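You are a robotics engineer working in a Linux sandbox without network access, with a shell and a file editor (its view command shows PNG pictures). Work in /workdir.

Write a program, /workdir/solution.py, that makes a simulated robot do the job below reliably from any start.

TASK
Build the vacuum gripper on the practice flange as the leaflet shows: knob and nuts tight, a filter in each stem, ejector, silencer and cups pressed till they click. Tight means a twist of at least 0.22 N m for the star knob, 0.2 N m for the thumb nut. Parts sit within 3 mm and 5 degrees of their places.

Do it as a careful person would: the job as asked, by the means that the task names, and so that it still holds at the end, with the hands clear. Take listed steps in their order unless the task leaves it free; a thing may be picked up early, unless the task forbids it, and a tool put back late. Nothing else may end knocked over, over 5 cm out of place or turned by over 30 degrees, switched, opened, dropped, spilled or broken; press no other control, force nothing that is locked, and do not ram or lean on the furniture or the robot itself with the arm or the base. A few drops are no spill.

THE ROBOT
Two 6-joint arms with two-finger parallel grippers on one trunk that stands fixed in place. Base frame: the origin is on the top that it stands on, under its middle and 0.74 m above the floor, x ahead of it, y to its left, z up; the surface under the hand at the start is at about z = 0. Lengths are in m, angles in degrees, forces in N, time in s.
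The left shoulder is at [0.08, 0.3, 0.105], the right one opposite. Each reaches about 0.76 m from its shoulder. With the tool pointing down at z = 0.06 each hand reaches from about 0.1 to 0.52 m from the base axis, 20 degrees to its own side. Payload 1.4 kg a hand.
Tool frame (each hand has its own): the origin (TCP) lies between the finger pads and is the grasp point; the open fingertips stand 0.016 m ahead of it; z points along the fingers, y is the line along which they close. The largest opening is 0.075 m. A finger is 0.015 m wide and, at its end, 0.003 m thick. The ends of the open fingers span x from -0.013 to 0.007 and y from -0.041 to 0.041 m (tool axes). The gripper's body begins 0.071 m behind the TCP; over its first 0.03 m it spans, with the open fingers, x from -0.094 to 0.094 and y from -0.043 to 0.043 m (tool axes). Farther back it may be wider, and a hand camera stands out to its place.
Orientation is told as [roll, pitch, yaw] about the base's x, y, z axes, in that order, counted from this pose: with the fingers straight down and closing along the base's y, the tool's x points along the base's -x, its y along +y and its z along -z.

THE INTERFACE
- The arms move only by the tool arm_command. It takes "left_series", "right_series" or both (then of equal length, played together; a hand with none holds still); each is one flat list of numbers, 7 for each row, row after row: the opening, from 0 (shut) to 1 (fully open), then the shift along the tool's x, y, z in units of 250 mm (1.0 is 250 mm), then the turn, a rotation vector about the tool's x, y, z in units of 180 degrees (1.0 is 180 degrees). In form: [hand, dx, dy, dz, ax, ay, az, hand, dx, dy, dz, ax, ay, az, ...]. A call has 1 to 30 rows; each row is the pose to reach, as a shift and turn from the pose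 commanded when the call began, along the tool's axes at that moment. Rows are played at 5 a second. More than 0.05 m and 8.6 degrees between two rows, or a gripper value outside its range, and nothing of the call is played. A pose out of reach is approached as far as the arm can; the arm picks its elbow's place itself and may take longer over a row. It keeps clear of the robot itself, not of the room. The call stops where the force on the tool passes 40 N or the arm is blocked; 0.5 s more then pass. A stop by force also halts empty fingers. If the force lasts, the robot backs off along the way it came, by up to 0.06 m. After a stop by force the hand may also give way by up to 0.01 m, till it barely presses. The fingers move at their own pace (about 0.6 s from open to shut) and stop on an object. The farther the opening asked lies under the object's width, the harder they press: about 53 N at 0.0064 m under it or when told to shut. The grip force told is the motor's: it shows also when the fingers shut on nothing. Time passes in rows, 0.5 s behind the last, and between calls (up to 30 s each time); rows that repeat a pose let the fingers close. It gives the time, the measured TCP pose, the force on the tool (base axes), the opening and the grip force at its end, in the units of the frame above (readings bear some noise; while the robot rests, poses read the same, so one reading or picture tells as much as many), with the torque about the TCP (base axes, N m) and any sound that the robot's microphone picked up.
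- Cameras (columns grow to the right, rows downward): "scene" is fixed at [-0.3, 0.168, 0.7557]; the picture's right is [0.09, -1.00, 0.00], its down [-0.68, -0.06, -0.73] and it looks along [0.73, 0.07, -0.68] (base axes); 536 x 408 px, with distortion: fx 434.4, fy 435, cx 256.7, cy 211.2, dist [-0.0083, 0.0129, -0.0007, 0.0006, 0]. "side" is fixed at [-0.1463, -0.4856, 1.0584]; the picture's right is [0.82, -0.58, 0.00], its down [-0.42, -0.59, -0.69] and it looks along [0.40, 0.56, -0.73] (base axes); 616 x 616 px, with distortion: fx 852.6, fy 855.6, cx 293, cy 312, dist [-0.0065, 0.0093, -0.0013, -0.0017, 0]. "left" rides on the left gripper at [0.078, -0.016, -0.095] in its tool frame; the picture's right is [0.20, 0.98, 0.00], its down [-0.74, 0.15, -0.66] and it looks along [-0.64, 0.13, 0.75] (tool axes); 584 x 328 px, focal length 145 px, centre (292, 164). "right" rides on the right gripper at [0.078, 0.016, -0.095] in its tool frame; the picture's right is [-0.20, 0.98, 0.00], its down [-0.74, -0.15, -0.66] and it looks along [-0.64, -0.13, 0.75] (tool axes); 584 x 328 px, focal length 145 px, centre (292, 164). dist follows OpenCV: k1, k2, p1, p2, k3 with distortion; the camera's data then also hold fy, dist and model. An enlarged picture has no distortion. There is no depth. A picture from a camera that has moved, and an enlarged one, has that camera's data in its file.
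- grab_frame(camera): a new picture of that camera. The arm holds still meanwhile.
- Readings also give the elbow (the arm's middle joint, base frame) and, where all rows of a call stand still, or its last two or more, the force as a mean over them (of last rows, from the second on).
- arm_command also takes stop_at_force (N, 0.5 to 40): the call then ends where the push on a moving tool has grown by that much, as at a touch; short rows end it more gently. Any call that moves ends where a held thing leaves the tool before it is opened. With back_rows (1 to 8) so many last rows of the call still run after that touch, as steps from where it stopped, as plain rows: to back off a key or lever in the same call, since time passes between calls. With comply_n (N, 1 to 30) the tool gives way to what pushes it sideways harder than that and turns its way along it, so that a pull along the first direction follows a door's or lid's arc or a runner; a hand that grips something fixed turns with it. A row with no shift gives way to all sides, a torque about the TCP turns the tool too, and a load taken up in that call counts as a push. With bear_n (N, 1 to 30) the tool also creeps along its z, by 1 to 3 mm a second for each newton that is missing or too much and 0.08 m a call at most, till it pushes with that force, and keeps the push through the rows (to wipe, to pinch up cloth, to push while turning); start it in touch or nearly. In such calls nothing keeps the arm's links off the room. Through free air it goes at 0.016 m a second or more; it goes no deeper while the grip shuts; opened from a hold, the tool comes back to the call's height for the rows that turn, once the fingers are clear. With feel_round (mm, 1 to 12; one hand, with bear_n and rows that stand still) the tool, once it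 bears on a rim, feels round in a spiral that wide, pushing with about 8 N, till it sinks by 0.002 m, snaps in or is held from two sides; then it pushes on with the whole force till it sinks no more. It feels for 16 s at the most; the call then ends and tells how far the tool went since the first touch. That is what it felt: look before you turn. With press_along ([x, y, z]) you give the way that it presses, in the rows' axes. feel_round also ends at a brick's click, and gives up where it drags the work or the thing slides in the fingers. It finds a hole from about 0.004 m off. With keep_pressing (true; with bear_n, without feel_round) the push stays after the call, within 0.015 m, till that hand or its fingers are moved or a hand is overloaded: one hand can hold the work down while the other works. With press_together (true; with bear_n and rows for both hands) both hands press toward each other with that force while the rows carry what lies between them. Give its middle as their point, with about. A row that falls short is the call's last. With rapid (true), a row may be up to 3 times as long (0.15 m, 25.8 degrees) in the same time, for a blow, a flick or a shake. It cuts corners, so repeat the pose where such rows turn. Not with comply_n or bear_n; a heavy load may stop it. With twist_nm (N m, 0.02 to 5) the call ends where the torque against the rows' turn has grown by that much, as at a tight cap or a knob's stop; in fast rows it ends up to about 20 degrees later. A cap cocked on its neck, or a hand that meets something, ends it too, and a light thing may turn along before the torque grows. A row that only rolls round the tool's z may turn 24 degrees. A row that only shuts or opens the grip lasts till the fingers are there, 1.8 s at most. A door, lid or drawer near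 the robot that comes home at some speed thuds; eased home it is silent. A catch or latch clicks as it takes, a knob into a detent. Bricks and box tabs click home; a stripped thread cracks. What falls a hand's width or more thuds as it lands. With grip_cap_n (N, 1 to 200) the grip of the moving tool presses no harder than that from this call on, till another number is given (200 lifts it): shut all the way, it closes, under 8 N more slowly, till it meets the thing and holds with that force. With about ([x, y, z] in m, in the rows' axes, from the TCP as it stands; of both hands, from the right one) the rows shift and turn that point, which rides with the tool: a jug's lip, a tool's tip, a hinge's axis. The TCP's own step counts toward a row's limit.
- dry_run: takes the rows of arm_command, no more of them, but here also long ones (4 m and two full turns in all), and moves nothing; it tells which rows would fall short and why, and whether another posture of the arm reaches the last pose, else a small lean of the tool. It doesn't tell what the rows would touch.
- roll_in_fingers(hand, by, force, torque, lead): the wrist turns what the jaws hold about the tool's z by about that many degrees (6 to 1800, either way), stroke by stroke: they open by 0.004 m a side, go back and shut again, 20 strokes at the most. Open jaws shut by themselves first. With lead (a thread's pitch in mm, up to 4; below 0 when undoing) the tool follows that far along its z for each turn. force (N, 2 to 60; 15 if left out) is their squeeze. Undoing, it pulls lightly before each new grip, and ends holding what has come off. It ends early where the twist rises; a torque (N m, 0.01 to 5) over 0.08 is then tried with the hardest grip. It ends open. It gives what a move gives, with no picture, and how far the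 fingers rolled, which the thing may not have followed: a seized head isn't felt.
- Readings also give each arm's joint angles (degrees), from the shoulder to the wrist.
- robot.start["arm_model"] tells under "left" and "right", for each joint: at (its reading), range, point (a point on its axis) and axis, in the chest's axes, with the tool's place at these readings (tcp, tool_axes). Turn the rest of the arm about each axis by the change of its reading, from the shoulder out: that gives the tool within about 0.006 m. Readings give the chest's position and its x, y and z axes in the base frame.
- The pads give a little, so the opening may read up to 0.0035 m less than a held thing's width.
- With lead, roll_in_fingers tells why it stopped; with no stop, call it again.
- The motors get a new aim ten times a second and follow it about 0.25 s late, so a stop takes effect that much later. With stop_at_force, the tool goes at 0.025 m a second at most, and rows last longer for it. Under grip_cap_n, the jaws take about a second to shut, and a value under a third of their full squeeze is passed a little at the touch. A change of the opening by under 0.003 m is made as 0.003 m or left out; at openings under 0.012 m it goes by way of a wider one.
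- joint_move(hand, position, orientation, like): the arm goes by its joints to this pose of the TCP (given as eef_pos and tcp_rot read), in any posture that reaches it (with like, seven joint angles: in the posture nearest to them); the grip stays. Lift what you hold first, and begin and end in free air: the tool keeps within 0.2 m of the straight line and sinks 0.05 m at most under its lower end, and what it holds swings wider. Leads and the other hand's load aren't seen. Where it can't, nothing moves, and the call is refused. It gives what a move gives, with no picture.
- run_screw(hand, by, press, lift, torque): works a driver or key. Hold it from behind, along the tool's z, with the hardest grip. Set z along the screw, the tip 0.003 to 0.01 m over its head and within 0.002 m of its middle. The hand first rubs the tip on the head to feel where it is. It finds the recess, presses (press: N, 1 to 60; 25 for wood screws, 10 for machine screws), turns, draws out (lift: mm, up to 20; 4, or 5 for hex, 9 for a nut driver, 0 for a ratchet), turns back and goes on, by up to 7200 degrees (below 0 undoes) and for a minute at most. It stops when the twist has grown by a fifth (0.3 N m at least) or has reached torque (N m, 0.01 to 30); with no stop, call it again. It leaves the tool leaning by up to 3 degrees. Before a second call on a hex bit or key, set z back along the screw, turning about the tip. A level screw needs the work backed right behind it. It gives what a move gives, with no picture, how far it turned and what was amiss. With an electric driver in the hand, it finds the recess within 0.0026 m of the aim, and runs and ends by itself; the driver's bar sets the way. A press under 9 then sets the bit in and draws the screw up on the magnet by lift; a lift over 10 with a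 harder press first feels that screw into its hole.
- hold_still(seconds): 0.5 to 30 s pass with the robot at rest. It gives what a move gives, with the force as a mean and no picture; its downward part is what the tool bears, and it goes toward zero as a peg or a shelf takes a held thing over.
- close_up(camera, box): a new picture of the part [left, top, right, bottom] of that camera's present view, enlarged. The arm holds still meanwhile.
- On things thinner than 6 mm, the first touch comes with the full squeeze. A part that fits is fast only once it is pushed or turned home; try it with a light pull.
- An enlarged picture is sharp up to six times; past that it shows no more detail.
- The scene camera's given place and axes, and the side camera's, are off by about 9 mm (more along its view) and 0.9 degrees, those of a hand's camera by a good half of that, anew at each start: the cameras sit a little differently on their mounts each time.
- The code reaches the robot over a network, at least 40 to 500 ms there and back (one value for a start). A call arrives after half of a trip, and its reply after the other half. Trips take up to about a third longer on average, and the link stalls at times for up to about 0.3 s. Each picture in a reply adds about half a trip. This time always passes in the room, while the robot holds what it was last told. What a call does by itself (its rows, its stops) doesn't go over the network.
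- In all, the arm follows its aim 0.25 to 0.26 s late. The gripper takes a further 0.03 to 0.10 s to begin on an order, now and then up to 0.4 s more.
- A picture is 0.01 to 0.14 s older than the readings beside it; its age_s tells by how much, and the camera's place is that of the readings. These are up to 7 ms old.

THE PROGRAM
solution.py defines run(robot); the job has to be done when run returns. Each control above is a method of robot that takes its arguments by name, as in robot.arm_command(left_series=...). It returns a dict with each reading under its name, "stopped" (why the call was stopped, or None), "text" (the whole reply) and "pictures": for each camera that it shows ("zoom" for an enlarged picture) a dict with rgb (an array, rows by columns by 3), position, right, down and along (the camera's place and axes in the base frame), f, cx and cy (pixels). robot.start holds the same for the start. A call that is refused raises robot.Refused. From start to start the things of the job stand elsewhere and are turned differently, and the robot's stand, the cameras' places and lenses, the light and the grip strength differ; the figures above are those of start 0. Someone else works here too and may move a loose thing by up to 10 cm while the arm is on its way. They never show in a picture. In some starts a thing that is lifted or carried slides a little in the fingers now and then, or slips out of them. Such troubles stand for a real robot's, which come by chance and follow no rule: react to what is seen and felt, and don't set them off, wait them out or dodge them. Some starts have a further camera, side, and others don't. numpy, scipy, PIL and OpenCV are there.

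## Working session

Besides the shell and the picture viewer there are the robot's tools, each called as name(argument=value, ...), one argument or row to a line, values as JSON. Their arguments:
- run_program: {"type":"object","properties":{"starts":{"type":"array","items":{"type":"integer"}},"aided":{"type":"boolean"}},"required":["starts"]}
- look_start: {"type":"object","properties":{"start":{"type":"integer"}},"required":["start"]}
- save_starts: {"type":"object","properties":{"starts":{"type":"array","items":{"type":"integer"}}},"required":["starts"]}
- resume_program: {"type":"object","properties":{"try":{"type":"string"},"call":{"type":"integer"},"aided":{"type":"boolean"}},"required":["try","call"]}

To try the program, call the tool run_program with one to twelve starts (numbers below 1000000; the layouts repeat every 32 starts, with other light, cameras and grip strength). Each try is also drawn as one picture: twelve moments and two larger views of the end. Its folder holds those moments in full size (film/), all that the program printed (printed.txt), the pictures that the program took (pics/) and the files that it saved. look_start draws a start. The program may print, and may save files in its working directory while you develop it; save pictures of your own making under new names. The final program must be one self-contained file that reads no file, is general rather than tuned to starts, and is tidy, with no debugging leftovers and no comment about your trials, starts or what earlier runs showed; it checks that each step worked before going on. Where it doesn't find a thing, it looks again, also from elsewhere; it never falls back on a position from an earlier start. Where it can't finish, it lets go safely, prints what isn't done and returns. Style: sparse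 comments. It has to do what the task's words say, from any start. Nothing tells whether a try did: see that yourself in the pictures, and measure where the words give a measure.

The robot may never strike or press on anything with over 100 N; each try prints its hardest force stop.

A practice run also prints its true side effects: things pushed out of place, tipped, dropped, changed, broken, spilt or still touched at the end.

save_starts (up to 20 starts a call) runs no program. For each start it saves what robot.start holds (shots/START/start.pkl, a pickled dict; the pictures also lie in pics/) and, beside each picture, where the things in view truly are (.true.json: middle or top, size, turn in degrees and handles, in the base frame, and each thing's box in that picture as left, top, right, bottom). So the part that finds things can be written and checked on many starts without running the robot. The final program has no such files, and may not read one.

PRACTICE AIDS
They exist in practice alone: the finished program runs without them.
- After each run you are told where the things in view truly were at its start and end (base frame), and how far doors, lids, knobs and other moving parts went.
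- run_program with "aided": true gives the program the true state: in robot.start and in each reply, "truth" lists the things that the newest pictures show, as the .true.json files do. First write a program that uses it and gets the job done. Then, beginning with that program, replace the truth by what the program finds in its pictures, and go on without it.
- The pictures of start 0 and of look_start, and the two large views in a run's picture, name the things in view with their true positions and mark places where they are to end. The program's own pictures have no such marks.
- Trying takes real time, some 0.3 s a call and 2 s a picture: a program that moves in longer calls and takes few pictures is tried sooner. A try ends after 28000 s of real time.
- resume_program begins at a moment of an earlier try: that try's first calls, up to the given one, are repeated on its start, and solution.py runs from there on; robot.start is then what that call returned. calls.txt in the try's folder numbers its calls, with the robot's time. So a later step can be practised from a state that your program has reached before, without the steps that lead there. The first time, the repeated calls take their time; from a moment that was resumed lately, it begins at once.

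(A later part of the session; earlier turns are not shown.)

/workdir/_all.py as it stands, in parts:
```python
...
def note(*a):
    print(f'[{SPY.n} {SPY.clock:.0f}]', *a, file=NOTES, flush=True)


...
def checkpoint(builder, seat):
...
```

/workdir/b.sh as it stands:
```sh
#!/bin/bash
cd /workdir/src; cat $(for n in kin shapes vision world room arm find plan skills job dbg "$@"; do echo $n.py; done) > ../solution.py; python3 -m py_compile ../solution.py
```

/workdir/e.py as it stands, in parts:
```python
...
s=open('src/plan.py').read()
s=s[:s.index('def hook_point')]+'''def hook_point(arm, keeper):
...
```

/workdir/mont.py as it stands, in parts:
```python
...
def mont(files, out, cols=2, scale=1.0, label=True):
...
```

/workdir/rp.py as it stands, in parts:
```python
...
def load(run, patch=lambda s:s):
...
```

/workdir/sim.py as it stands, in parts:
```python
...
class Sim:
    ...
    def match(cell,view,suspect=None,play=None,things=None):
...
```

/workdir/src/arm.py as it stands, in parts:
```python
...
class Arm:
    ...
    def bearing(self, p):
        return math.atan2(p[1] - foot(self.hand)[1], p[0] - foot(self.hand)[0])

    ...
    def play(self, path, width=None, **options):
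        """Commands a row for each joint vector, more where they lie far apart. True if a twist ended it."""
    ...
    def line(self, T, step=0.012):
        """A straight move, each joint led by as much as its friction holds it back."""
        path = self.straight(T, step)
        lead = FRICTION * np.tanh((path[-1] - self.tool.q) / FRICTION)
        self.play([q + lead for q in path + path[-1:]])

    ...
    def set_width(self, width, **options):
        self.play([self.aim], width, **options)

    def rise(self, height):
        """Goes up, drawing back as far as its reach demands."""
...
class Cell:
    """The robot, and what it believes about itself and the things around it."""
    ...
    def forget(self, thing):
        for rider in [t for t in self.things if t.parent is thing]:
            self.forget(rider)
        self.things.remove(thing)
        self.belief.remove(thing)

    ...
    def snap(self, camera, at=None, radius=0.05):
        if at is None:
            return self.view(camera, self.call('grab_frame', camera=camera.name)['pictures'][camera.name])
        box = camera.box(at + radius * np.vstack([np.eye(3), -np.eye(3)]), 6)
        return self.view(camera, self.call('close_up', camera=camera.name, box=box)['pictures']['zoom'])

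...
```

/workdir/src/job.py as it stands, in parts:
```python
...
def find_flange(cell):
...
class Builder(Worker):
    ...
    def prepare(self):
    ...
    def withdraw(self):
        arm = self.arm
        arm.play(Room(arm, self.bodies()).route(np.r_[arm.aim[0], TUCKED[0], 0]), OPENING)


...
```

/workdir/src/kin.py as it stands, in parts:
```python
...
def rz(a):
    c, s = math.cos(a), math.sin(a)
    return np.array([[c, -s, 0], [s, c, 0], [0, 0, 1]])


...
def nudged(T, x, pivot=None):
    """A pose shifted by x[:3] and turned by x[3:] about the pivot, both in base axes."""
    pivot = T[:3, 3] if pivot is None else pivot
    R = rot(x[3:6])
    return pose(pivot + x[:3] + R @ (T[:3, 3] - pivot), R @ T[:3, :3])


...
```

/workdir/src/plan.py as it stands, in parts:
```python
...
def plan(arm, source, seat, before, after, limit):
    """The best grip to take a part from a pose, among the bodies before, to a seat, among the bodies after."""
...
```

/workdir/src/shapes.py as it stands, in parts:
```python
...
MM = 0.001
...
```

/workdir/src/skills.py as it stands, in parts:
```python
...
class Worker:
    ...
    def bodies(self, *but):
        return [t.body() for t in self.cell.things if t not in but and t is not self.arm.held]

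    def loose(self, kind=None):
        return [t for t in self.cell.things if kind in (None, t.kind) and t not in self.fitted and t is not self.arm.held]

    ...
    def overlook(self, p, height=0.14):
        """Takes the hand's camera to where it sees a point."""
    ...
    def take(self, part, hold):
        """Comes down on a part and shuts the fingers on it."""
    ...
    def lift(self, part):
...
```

```bash
cd /workdir; grep -l "left the tool" runs/*/notes.txt; for r in runs/*/notes.txt; do grep -H -B3 "left the tool" $r | grep -v TROUBLE | cut -c1-260; done | head -70
```

```text
runs/041_start64/notes.txt
runs/041_start76/notes.txt
runs/041_start84/notes.txt
runs/041_start64/notes.txt-[913 1576]    look left flan92/170 ejec42/26 cup42/121 knob84/38 fram93/97 keep70/17 x2 5 
runs/041_start64/notes.txt-[913 1576] lifted [ 2.7 -0.2 28.5] [-175.3  -17.1  165. ] [ 0.6  0.3 -1.1]
runs/041_start64/notes.txt-[913 1576] route [(0, 2), (2, 7)] cost 7 worst 0.22
runs/041_start64/notes.txt:[914 1579] HEARD thud stopped in row 8 (left hand): the held thing left the tool; the commanded pose is now the measured one
runs/041_start76/notes.txt-[111 154]    look left fram93/494 keep99/107 x2 2 
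runs/041_start76/notes.txt-[112 156] take frame [ 0.52 -0.54 -1.03] [ 0.7 -0.5  0.1]
runs/041_start76/notes.txt-[113 157] took frame 0.0479 [ 1.9 -0.  19.9] [180.  16.   0.]
runs/041_start76/notes.txt:[115 160] STOP None stopped in row 3 (left hand): the held thing left the tool; the commanded pose is now the measured one
--
runs/041_start76/notes.txt-[615 1072]    look left tray100/23 filt91/23 sile95/87 ejec94/35 x2 7 
runs/041_start76/notes.txt-[616 1073] take silencer [0.22 1.38 0.05] [-0.4 -0.4  1.2]
runs/041_start76/notes.txt-[617 1074] took silencer 0.0167 [ 5.5  0.  28.5] [ 164.2   -3.4 -101.8]
runs/041_start76/notes.txt:[619 1077] STOP None stopped in row 4 (left hand): the held thing left the tool; the commanded pose is now the measured one
runs/041_start84/notes.txt-[504 902]    look left nut83/138 x2 0 
runs/041_start84/notes.txt-[507 909] take nut [-0.1   0.9  -0.36] [0.  0.2 0.1]
runs/041_start84/notes.txt-[508 910] took nut 0.0248 [ 2.   0.  21.2] [-175.9   -9.1  155.5]
runs/041_start84/notes.txt:[510 914] STOP None stopped in row 4 (left hand): the held thing left the tool; the commanded pose is now the measured one
```

```bash
cd /workdir; ls runs/041_start64 | head -50; cat calls2.py; tail -5 runs/041_start64/printed.txt | cut -c1-600
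```

```text
calls.txt
ck_159.pkl
ck_23.pkl
ck_272.pkl
ck_299.pkl
ck_325.pkl
ck_351.pkl
ck_377.pkl
ck_405.pkl
ck_433.pkl
ck_532.pkl
ck_626.pkl
ck_658.pkl
ck_689.pkl
ck_740.pkl
ck_766.pkl
ck_792.pkl
ck_812.pkl
ck_843.pkl
ck_874.pkl
ck_902.pkl
film
film.png
fits
log.pkl
notes.txt
pics
printed.txt
solution.py
texts.txt
import pickle, sys, numpy as np
np.set_printoptions(precision=1, suppress=True, linewidth=220)
run,a,b=sys.argv[1],int(sys.argv[2]),int(sys.argv[3])
for n,nm,arg,r in pickle.load(open(f'/workdir/runs/{run}/log.pkl','rb')):
    if a<=n<=b:
        h='right' if 'right_series' in arg else 'left'
        s=np.array(arg.get(h+'_series',[])).reshape(-1,7)
        t=[(x['name'],np.round(np.array(x['centre'])*1e3),x.get('tilt')) for x in (r.get('truth') or []) if len(sys.argv)>4 and sys.argv[4] in x['name']] if nm!='arm_command' else ''
        print(n,r.get('clock'),nm,len(s) or '',s[-1,0] if len(s) else '',{k:v for k,v in arg.items() if 'series' not in k},np.array(r.get(h+'_eef_pos',[]))*1e3,'w',r.get(h+'_gripper_width'),'gf',r.get(h+'_gripper_force'),r.get(h+'_wrist_force'),r.get('heard') or '',(r['stopped'] or '')[:60],t)
cup: no cup is to be seen
cup: no cup is to be seen
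cup: no cup is to be seen
Giving up: the cup could not be fitted. Not fitted: cup.
calls 1218 real 2175 cpu 181
```

```bash
cd /workdir; python3 calls2.py 041_start64 908 920 cup | cut -c1-420; echo; python3 calls2.py 041_start76 111 120 frame| cut -c1-300; echo;  python3 calls2.py 041_start76 615 624 | cut -c1-300; echo; python3 calls2.py 041_start84 506 516 nut| cut -c1-300; grep "^914 " runs/041_start64/texts.txt; grep "^619 " runs/041_start76/texts.txt
```

```text
908 1567.6 arm_command 11 0.773333 {} [296.3 324.2  36.4] w 0.0579 gf 0.2 [0.1, -0.4, 0.0]   
909 1570.5 arm_command 11 0.773333 {} [297.2 325.   37.2] w 0.0579 gf 0.1 [0.4, 0.5, -0.4]   
910 1572.5 arm_command 1 0.0 {'grip_cap_n': 15} [297.3 326.   37.2] w 0.0355 gf 8.8 [-1.2, -0.2, 0.5]   
911 1574.1 arm_command 5 0.0 {} [296.5 326.3  53.5] w 0.0347 gf 11.2 [0.7, -0.7, 0.2]   
912 1575.5 arm_command 4 0.0 {} [297.  326.5  83.7] w 0.0347 gf 11.5 [0.6, 0.3, -1.1]   
913 None close_up   {'camera': 'left', 'box': [207, 114, 366, 204]} [] w None gf None None   [('cup stem', array([478., 356.,  73.]), 0), ('cup stem', array([548., 286.,  73.]), 0), ('cup stem', array([426., 163.,  73.]), 0), ('cup stem', array([355., 233.,  73.]), 0), ('suction cup', array([300., 324.,  64.]), 0), ('suction cup', array([426., 163., 107.]), 0), ('suction cup', array([548., 286., 107.]), 0), ('suction
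914 1578.8 arm_command 8 0.0 {} [352.2 231.5 174.6] w 0.0186 gf 0.1 [0.4, 0.6, 0.6] thud stopped in row 8 (left hand): the held thing left the tool;  
915 1579.8 arm_command 2 0.0 {} [352.6 232.4 174.7] w 0.0 gf 41.2 [-0.2, -0.1, -1.0]   
916 1581.0 arm_command 1 0.773333 {} [352.2 231.9 174.6] w 0.058 gf 0.0 [-0.1, -0.1, 0.3]   
917 1582.7 arm_command 5 0.773333 {} [353.7 232.3 213.9] w 0.058 gf 0.1 [-0.6, -0.1, -0.9]   
918 1584.1 arm_command 4 1.0 {} [417.5 279.9 146.9] w 0.075 gf 0.0 [1.6, -0.4, 0.9]   
919 None grab_frame   {'camera': 'left'} [] w None gf None None   [('cup stem', array([478., 356.,  73.]), 0), ('cup stem', array([548., 286.,  73.]), 0), ('cup stem', array([426., 163.,  73.]), 0), ('cup stem', array([355., 233.,  73.]), 0), ('suction cup', array([435., 361.,  20.]), 90), ('suction cup', array([426., 163., 107.]), 0), ('suction cup', array([548., 286., 107.]), 0), ('suction cup', array([478., 356., 
920 None close_up   {'camera': 'left', 'box': [292, 81, 390, 135]} [] w None gf None None   [('cup stem', array([478., 356.,  73.]), 0), ('cup stem', array([548., 286.,  73.]), 0), ('cup stem', array([426., 163.,  73.]), 0), ('cup stem', array([355., 233.,  73.]), 0), ('suction cup', array([435., 361.,  20.]), 90), ('suction cup', array([426., 163., 107.]), 0), ('suction cup', array([548., 286., 107.]), 0), ('suction

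111 None close_up   {'camera': 'left', 'box': [172, 58, 441, 210]} [] w None gf None None   [('gripper frame', array([507., 440.,  20.]), 0)]
112 155.9 arm_command 3 0.906667 {} [505.7 443.8  27.2] w 0.068 gf 0.0 [0.7, -0.5, 0.1]   
113 157.3 arm_command 1 0.0 {'grip_cap_n': 200} [505.4 443.5  26.4] w 0.0479 gf 54.1 [-1.5, -0.8, 0.3]   
114 158.9 arm_command 5 0.0 {} [502.4 441.7  38.1] w 0.0479 gf 53.6 [0.3, -0.6, -2.6]   
115 160.2 arm_command 3 0.0 {} [503.4 440.5  73.6] w 0.0 gf 41.6 [-0.3, -1.1, -1.3]  stopped in row 3 (left hand): the held thing left the tool;  
116 161.1 arm_command 2 0.0 {} [503.4 440.8  73.5] w 0.0 gf 41.4 [0.3, 0.0, 0.5]   
117 162.3 arm_command 1 0.906667 {} [503.5 440.7  73.5] w 0.0683 gf 0.0 [0.1, 0.0, 0.2]   
118 163.9 arm_command 5 0.906667 {} [503.2 440.2 115.1] w 0.0683 gf 0.0 [-0.6, 0.5, -1.0]   
119 170.7 arm_command 8 1.0 {} [412.3 280.8 142.5] w 0.0751 gf 0.0 [2.2, -0.3, 0.9]   
120 None grab_frame   {'camera': 'left'} [] w None gf None None   [('gripper frame', array([502., 439.,  24.]), 2)]

615 None close_up   {'camera': 'left', 'box': [245, 98, 343, 153]} [] w None gf None None   []
616 1073.0 arm_command 4 0.44 {} [278.1  -8.8  49.8] w 0.0333 gf 0.1 [-0.4, -0.4, 1.2]   
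617 1074.0 arm_command 1 0.0 {'grip_cap_n': 200} [278.1  -8.4  49.3] w 0.0167 gf 53.7 [-0.8, 1.6, 0.7]   
618 1075.6 arm_command 5 0.0 {} [279.7  -7.3  65.3] w 0.0167 gf 53.5 [0.7, -0.3, 0.1]   
619 1077.0 arm_command 4 0.0 {} [281.5  -6.9  96.8] w 0.0 gf 39.8 [0.9, -0.6, -0.4]  stopped in row 4 (left hand): the held thing left the tool;  
620 1078.0 arm_command 2 0.0 {} [281.   -7.2  96.5] w 0.0 gf 40.0 [-0.1, -0.2, -0.1]   
621 1078.9 arm_command 1 0.44 {} [280.9  -7.3  96.6] w 0.033 gf 0.0 [-0.8, 0.6, 0.0]   
622 1080.5 arm_command 5 0.44 {} [280.   -4.7 135.1] w 0.033 gf 0.0 [0.0, 1.2, 0.4]   
623 1081.9 arm_command 3 0.44 {} [278.6  -6.5  97.1] w 0.033 gf 0.0 [1.0, -0.7, -0.2]   
624 None close_up   {'camera': 'left', 'box': [210, 62, 387, 162]} [] w None gf None None   []

506 906.5 arm_command 11 0.493333 {} [153.6 179.8  24.9] w 0.0371 gf 0.0 [-0.3, -0.4, 0.4]   
507 909.4 arm_command 11 0.493333 {} [151.9 180.3  24.2] w 0.0371 gf 0.1 [0.0, 0.2, 0.1]   
508 910.5 arm_command 1 0.0 {'grip_cap_n': 200} [151.8 180.3  24.1] w 0.0248 gf 53.6 [-0.7, -0.2, -0.5]   
509 912.3 arm_command 5 0.0 {} [152.4 180.1  39.7] w 0.0248 gf 53.1 [-0.7, 0.4, -0.9]   
510 914.1 arm_command 4 0.0 {} [152.9 180.6  70.4] w 0.0 gf 39.5 [0.0, -0.9, 0.2]  stopped in row 4 (left hand): the held thing left the tool;  
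511 915.2 arm_command 2 0.0 {} [152.9 180.6  70.4] w 0.0 gf 39.6 [-0.3, -0.1, 0.6]   
512 916.5 arm_command 1 0.493333 {} [152.9 180.6  70.4] w 0.0371 gf 0.0 [-0.1, 0.5, 0.3]   
513 918.2 arm_command 5 0.493333 {} [152.4 184.3 110.2] w 0.0371 gf 0.0 [0.7, 0.4, 0.2]   
514 921.0 arm_command 10 1.0 {} [405.1 284.1 138.2] w 0.0751 gf 0.0 [-0.2, 0.2, 0.0]   
515 None grab_frame   {'camera': 'left'} [] w None gf None None   []
516 None grab_frame   {'camera': 'side'} [] w None gf None None   []
914 1578.8 arm_command {} stopped in row 8 (left hand): the held thing left the tool; the commanded pose is now the measured one heard: thud | stopped in row 8 (left hand): the held thing left the tool; the commanded pose is now the measured one
619 1077.0 arm_command {} stopped in row 4 (left hand): the held thing left the tool; the commanded pose is now the measured one stopped in row 4 (left hand): the held thing left the tool; the commanded pose is now the measured one
```

```bash
cd /workdir; cat > src/d.py <<'EOF'


def main(robot):
    cell = Cell(robot); b = Builder(cell, find_flange(cell)); b.prepare(); arm = b.arm
    rng = np.random.default_rng(int(abs(robot.start['left_eef_pos'][0]) * 1e4))
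    for kind in ['stem', 'filter', 'silencer', 'filter', 'stem', 'cup', 'nut', 'ejector', 'filter', 'stem', 'knob', 'cup', 'filter', 'nut']:
        seat = next(s for s in b.seats if s.kind == kind)
        grips = [(plan(arm, t.T, seat, b.bodies(t), b.bodies(t), 0.8), t) for t in b.loose(kind)]
        grips = [g for g in grips if g[0].cost < math.inf]
        if not grips: continue
        grip, part = min(grips, key=lambda g: g[0].cost)
        p, how = part.p, 'natural'
        try:
            b.take(part, grip.hold); b.lift(part)
            arm.rise(0.03)
            how = 'thrown'
            turn = rng.uniform(0.2, 0.6); side = rz(arm.bearing(p) + rng.uniform(-1, 1))[:, 1]
            with contextlib.suppress(Trouble):
                arm.line(nudged(arm.T, np.r_[rng.uniform(-0.02, 0.02, 2), -0.02, -turn * side], part.p))
        except Trouble as t:
            note('TROUBLE', t)
        if arm.held:
            arm.held = None
            b.pockets = [q for q in b.pockets if np.linalg.norm(np.array(q[1]) * MM - b.home.local[:3, 3]) > 0.01]
        cell.forget(part)
        try:
            arm.set_width(0.06); arm.play([arm.aim] * 8); arm.rise(0.03)
            b.overlook(p)
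        except Trouble as t:
            note('TROUBLE', t); continue
        cell.match(cell.snap(arm.camera))
        b.dropped = (kind, p, how)
        checkpoint(b, seat); note('DROPPED', kind, how, p)
        cell.snap(arm.camera); cell.snap(arm.camera, p, 0.08)
        for c in cell.fixed: cell.snap(c, p, 0.12)
    b.withdraw()
EOF
./b.sh d
```

```text
(no output)
```

run_program(
  starts=[76,84],
  aided=true,
)

```text
start 76: the program ran to its end; ended at 314 s after 310 calls; force stops 0; side effects: none; picture: runs/045_start76/film.png
truly, at the start (base frame, m): gripper frame middle [0.507, 0.44, 0.02], turned -131.0 degrees; cup stem middle [0.449, 0.118, 0.029], turned -130.0 degrees; filter middle [0.411, 0.15, 0.016], turned -130.0 degrees; cup stem middle [0.418, 0.081, 0.029], turned -130.0 degrees; filter middle [0.38, 0.114, 0.016], turned -130.0 degrees; cup stem middle [0.387, 0.045, 0.029], turned -130.0 degrees; filter middle [0.349, 0.077, 0.016], turned -130.0 degrees; cup stem middle [0.356, 0.008, 0.029], turned -130.0 degrees; filter middle [0.318, 0.04, 0.016], turned -130.0 degrees; keeper plate middle [0.667, 0.389, 0.016], turned -42.0 degrees; keeper plate middle [0.721, 0.341, 0.016], turned -42.0 degrees; star knob middle [0.248, 0.241, 0.008], turned -124.0 degrees; suction cup middle [0.32, 0.266, 0.018], turned -144.0 degrees; suction cup middle [0.249, 0.122, 0.018], turned -125.0 degrees; suction cup middle [0.205, 0.047, 0.018], turned -118.0 degrees; suction cup middle [0.058, 0.072, 0.018], turned -105.0 degrees
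truly, at the end (base frame, m): gripper frame middle [0.507, 0.44, 0.02], turned -131.0 degrees; cup stem middle [0.518, 0.061, 0.013], turned -129.0 degrees; filter middle [0.41, 0.163, 0.024], turned -129.0 degrees; cup stem middle [0.42, 0.066, 0.037], turned -130.0 degrees; filter middle [0.363, 0.124, 0.018], turned -149.0 degrees; cup stem middle [0.338, 0.059, 0.025], turned -109.0 degrees; filter middle [0.281, 0.097, 0.006], turned 136.0 degrees; cup stem middle [0.356, 0.009, 0.029], turned -130.0 degrees; filter middle [0.308, 0.049, 0.018], turned -143.0 degrees; keeper plate middle [0.667, 0.389, 0.016], turned -42.0 degrees; keeper plate middle [0.721, 0.341, 0.016], turned -42.0 degrees; star knob middle [0.287, 0.275, 0.008], turned -34.0 degrees; suction cup middle [0.259, 0.389, 0.02], turned 133.0 degrees; suction cup middle [0.249, 0.122, 0.018], turned -125.0 degrees; suction cup middle [0.196, -0.037, 0.02], turned 38.0 degrees; suction cup middle [0.058, 0.072, 0.018], turned -105.0 degrees
calls 309 real 307 cpu 28

start 84: the program ran to its end; ended at 146 s after 132 calls; force stops 0; side effects: none; picture: runs/045_start84/film.png
truly, at the start (base frame, m): gripper frame middle [0.522, 0.531, 0.02], turned -134.0 degrees; cup stem middle [0.449, 0.026, 0.029], turned -149.0 degrees; filter middle [0.423, 0.069, 0.016], turned -149.0 degrees; cup stem middle [0.408, 0.001, 0.029], turned -149.0 degrees; filter middle [0.382, 0.044, 0.016], turned -149.0 degrees; cup stem middle [0.368, -0.024, 0.029], turned -149.0 degrees; filter middle [0.341, 0.019, 0.016], turned -149.0 degrees; cup stem middle [0.327, -0.049, 0.029], turned -149.0 degrees; filter middle [0.3, -0.006, 0.016], turned -149.0 degrees; keeper plate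 middle [0.664, 0.394, 0.016], turned -21.0 degrees; keeper plate middle [0.731, 0.368, 0.016], turned -21.0 degrees; star knob middle [0.27, 0.311, 0.008], turned -112.0 degrees; suction cup middle [0.29, 0.193, 0.018], turned -127.0 degrees; suction cup middle [0.239, 0.149, 0.018], turned -138.0 degrees; suction cup middle [0.199, 0.046, 0.018], turned -117.0 degrees; suction cup middle [0.11, -0.001, 0.018], turned -125.0 degrees
truly, at the end (base frame, m): gripper frame middle [0.522, 0.531, 0.02], turned -134.0 degrees; cup stem middle [0.449, 0.026, 0.029], turned -149.0 degrees; filter middle [0.423, 0.076, 0.018], turned -146.0 degrees; cup stem middle [0.408, 0.001, 0.029], turned -149.0 degrees; filter middle [0.386, 0.041, 0.017], turned -167.0 degrees; cup stem middle [0.321, -0.019, 0.025], turned -87.0 degrees; filter middle [0.341, 0.019, 0.016], turned -149.0 degrees; cup stem middle [0.307, -0.045, 0.024], turned -98.0 degrees; filter middle [0.3, -0.003, 0.017], turned -160.0 degrees; keeper plate middle [0.664, 0.394, 0.016], turned -21.0 degrees; keeper plate middle [0.731, 0.368, 0.016], turned -21.0 degrees; star knob middle [0.27, 0.311, 0.008], turned -112.0 degrees; suction cup middle [0.29, 0.193, 0.018], turned -127.0 degrees; suction cup middle [0.276, 0.079, 0.018], turned -139.0 degrees; suction cup middle [0.199, 0.046, 0.018], turned -117.0 degrees; suction cup middle [0.11, -0.001, 0.018], turned -125.0 degrees
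Traceback (most recent call last):
  File "solution.py", line 2173, in run
    main(SPY)
    ~~~~^^^^^
  File "solution.py", line 2203, in main
    cell.forget(part)
    ~~~~~~~~~~~^^^^^^
  File "solution.py", line 1175, in forget
    self.things.remove(thing)
    ~~~~~~~~~~~~~~~~~~^^^^^^^
ValueError: list.remove(x): x not in list

calls 132 real 138 cpu 17
```

```bash
cd /workdir; grep -h "DROPPED\|TROUBLE\|STOP\|HEARD" runs/045_start76/notes.txt runs/045_start84/notes.txt | cut -c1-200; cat mont.py; rm -f v/*.png
cat > dm.py <<'EOF'
import pickle, sys, re, cv2, numpy as np
run=sys.argv[1]; L={n:(nm,a,r) for n,nm,a,r in pickle.load(open(f'runs/{run}/log.pkl','rb'))}
ims=[]
for m in re.finditer(r'\[(\d+) \d+\] DROPPED (\w+) (\w+)',open(f'runs/{run}/notes.txt').read()):
    n=int(m[1])+int(sys.argv[2])
    if n in L and L[n][2]['pictures']:
        im=cv2.imdecode(list(L[n][2]['pictures'].values())[0]['rgb'],1)[:,:,::-1].copy(); cv2.putText(im,f'{m[1]} {m[2]} {m[3]}',(5,20),0,0.6,(0,0,255),2); ims.append(im)
c=int(sys.argv[3]); ims=ims[int(sys.argv[4]):int(sys.argv[5])]
while len(ims)%c: ims.append(0*ims[0])
cv2.imwrite('v/m.png',np.vstack([np.hstack(ims[i:i+c]) for i in range(0,len(ims),c)]))
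EOF
python3 dm.py 045_start76 2 3 0 15
```

```text
[37 31] DROPPED stem thrown [0.42 0.08 0.01]
[57 52] DROPPED filter thrown [0.32 0.04 0.  ]
[78 73] DROPPED silencer thrown [0.29 0.   0.01]
[98 93] DROPPED filter thrown [0.41 0.15 0.  ]
[119 116] DROPPED stem thrown [0.39 0.04 0.01]
[139 137] DROPPED cup thrown [ 0.2   0.05 -0.  ]
[159 157] DROPPED nut thrown [0.15 0.12 0.  ]
[180 179] DROPPED ejector thrown [ 0.33 -0.03  0.01]
[200 199] DROPPED filter thrown [0.35 0.08 0.  ]
[220 218] DROPPED stem thrown [0.45 0.12 0.01]
[240 240] DROPPED knob thrown [ 0.25  0.24 -0.  ]
[261 263] DROPPED cup thrown [0.32 0.27 0.  ]
[283 288] DROPPED filter thrown [0.38 0.11 0.  ]
[304 312] DROPPED nut thrown [ 0.15  0.19 -0.  ]
[42 45] DROPPED stem thrown [ 0.37 -0.03  0.01]
[62 68] DROPPED filter thrown [0.42 0.06 0.  ]
[82 92] DROPPED silencer thrown [ 0.26 -0.04  0.01]
[102 115] DROPPED filter thrown [0.38 0.04 0.  ]
[122 137] DROPPED stem thrown [ 0.32 -0.05  0.01]
[132 145] TROUBLE the cup was not where it had been
import sys, cv2, numpy as np
def mont(files, out, cols=2, scale=1.0, label=True):
    ims=[cv2.imread(f) if isinstance(f,str) else f for f in files]
    ims=[cv2.resize(i,None,fx=scale,fy=scale,interpolation=cv2.INTER_CUBIC if scale>1 else cv2.INTER_AREA) for i in ims]
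    h=max(i.shape[0] for i in ims); w=max(i.shape[1] for i in ims)
    rows=(len(ims)+cols-1)//cols
    M=np.zeros((rows*h,cols*w,3),np.uint8)
    for k,i in enumerate(ims):
        r,c=divmod(k,cols)
        M[r*h:r*h+i.shape[0],c*w:c*w+i.shape[1]]=i
        if label and isinstance(files[k],str):
            cv2.putText(M,files[k].replace('/pics/','/')[-26:],(c*w+3,r*h+12),cv2.FONT_HERSHEY_SIMPLEX,0.4,(0,0,255),1)
    cv2.imwrite(out,M)
if __name__=='__main__':
    mont(sys.argv[4:],sys.argv[1],int(sys.argv[2]),float(sys.argv[3]))
```

View /workdir/v/m.png

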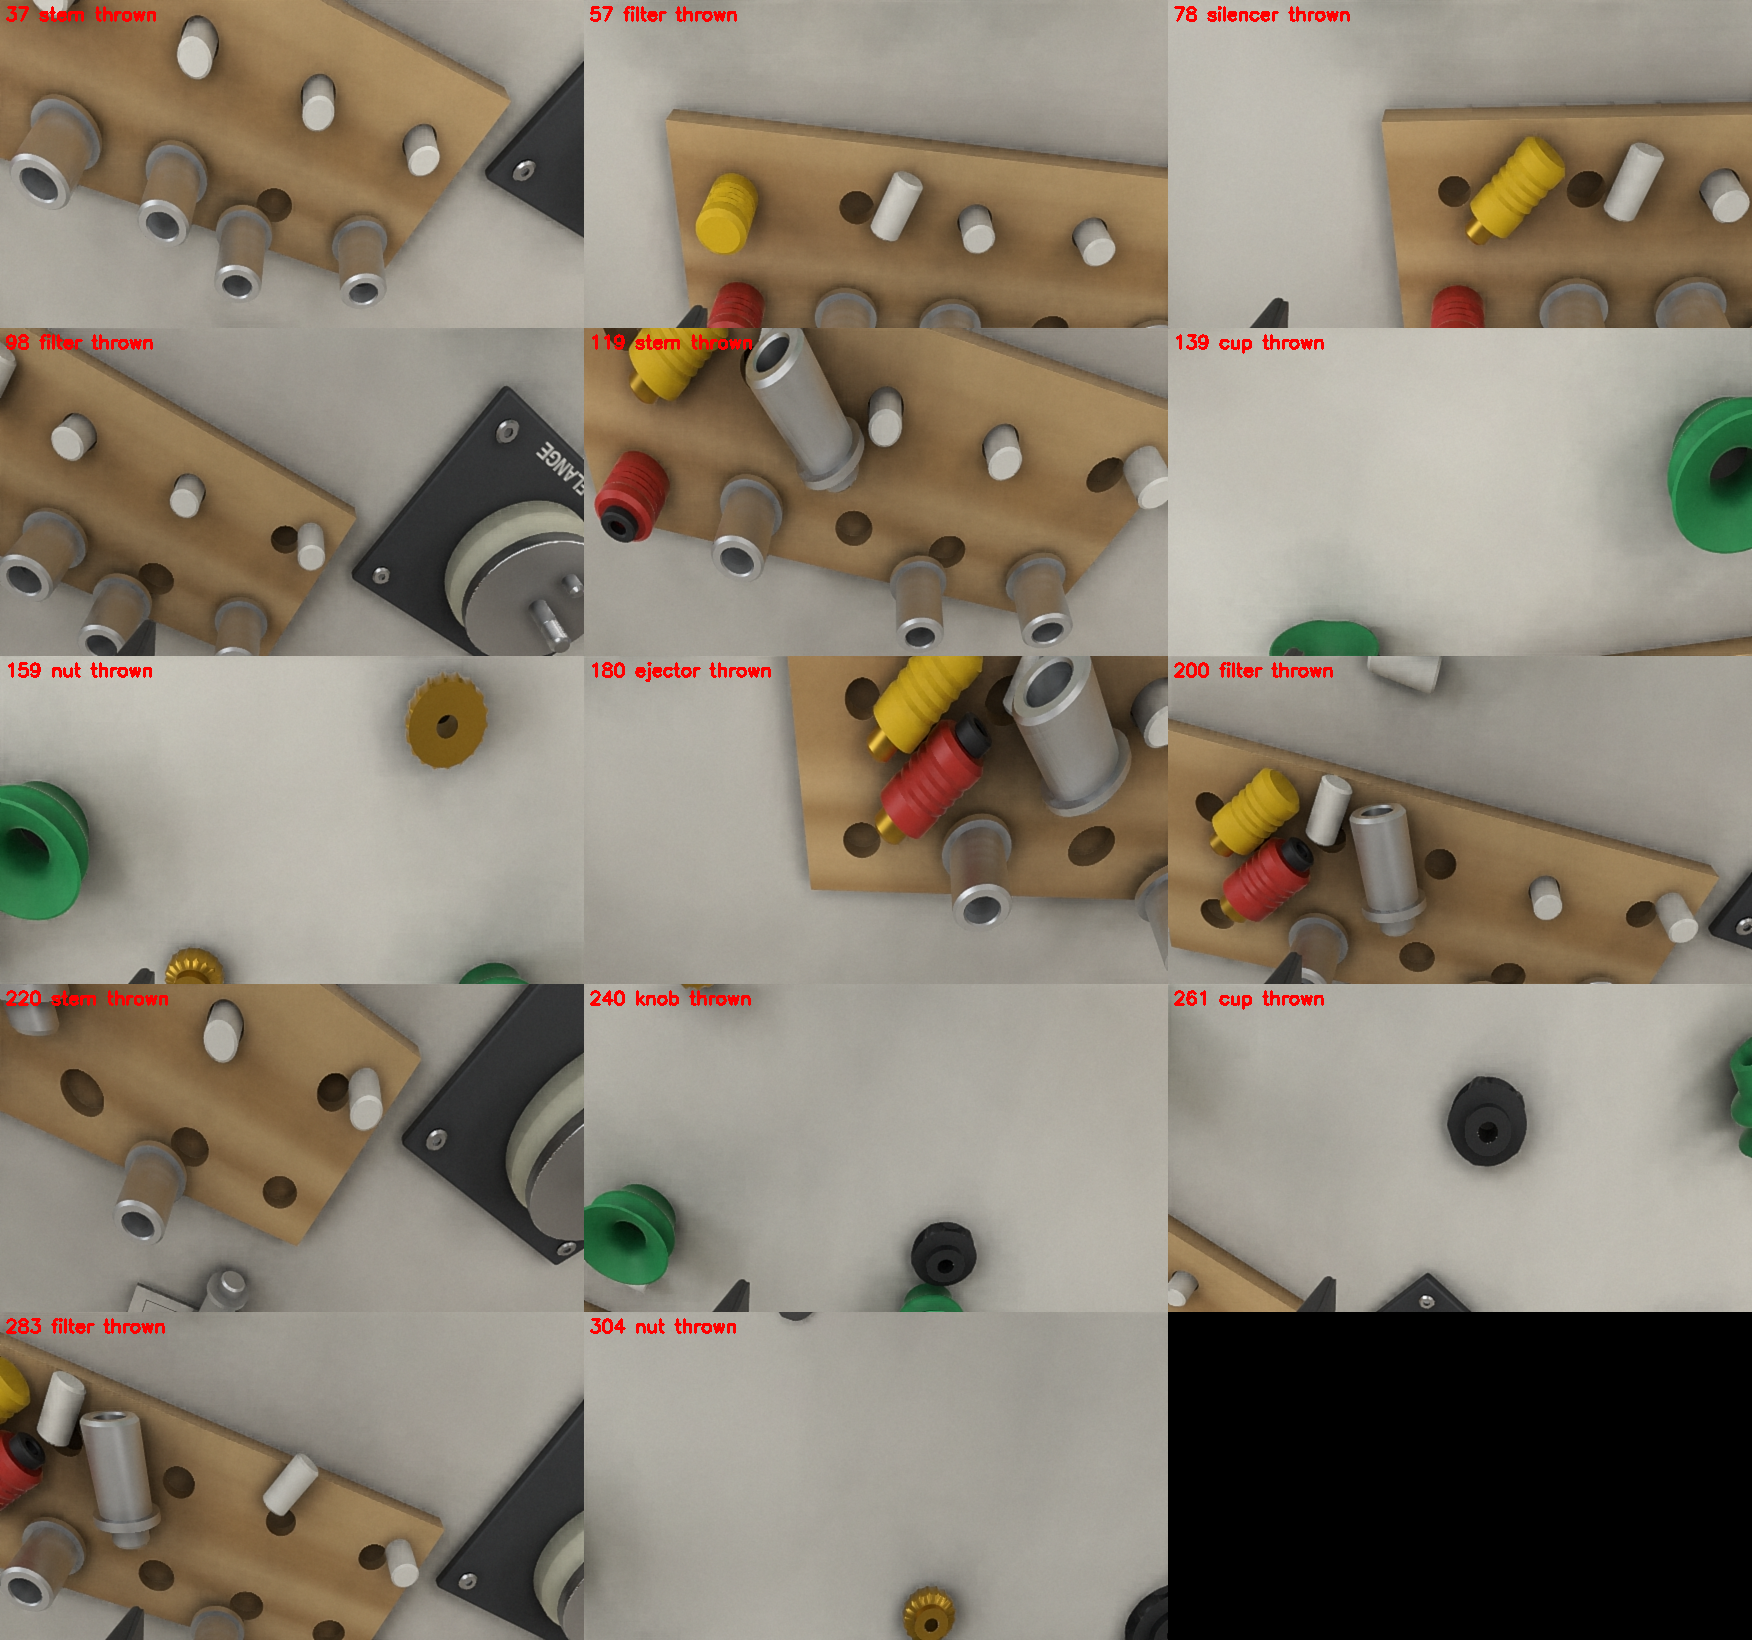

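```bash
cd /workdir; rm -f v/*.png; python3 - <<'EOF'
import pickle, cv2, numpy as np
from mont import mont
L={n:(nm,a,r) for n,nm,a,r in pickle.load(open('runs/045_start76/log.pkl','rb'))}
def im(n): return cv2.imdecode(list(L[n][2]['pictures'].values())[0]['rgb'],1)[:,:,::-1].copy()
for n in range(200,206): print(n,L[n][0],L[n][1].get('camera'))
mont([im(201),im(221),im(203),im(223),im(204),im(224)],'v/m.png',2,1.4)
EOF
```

```text
200 grab_frame left
201 grab_frame left
202 close_up left
203 close_up side
204 close_up scene
205 arm_command None
```

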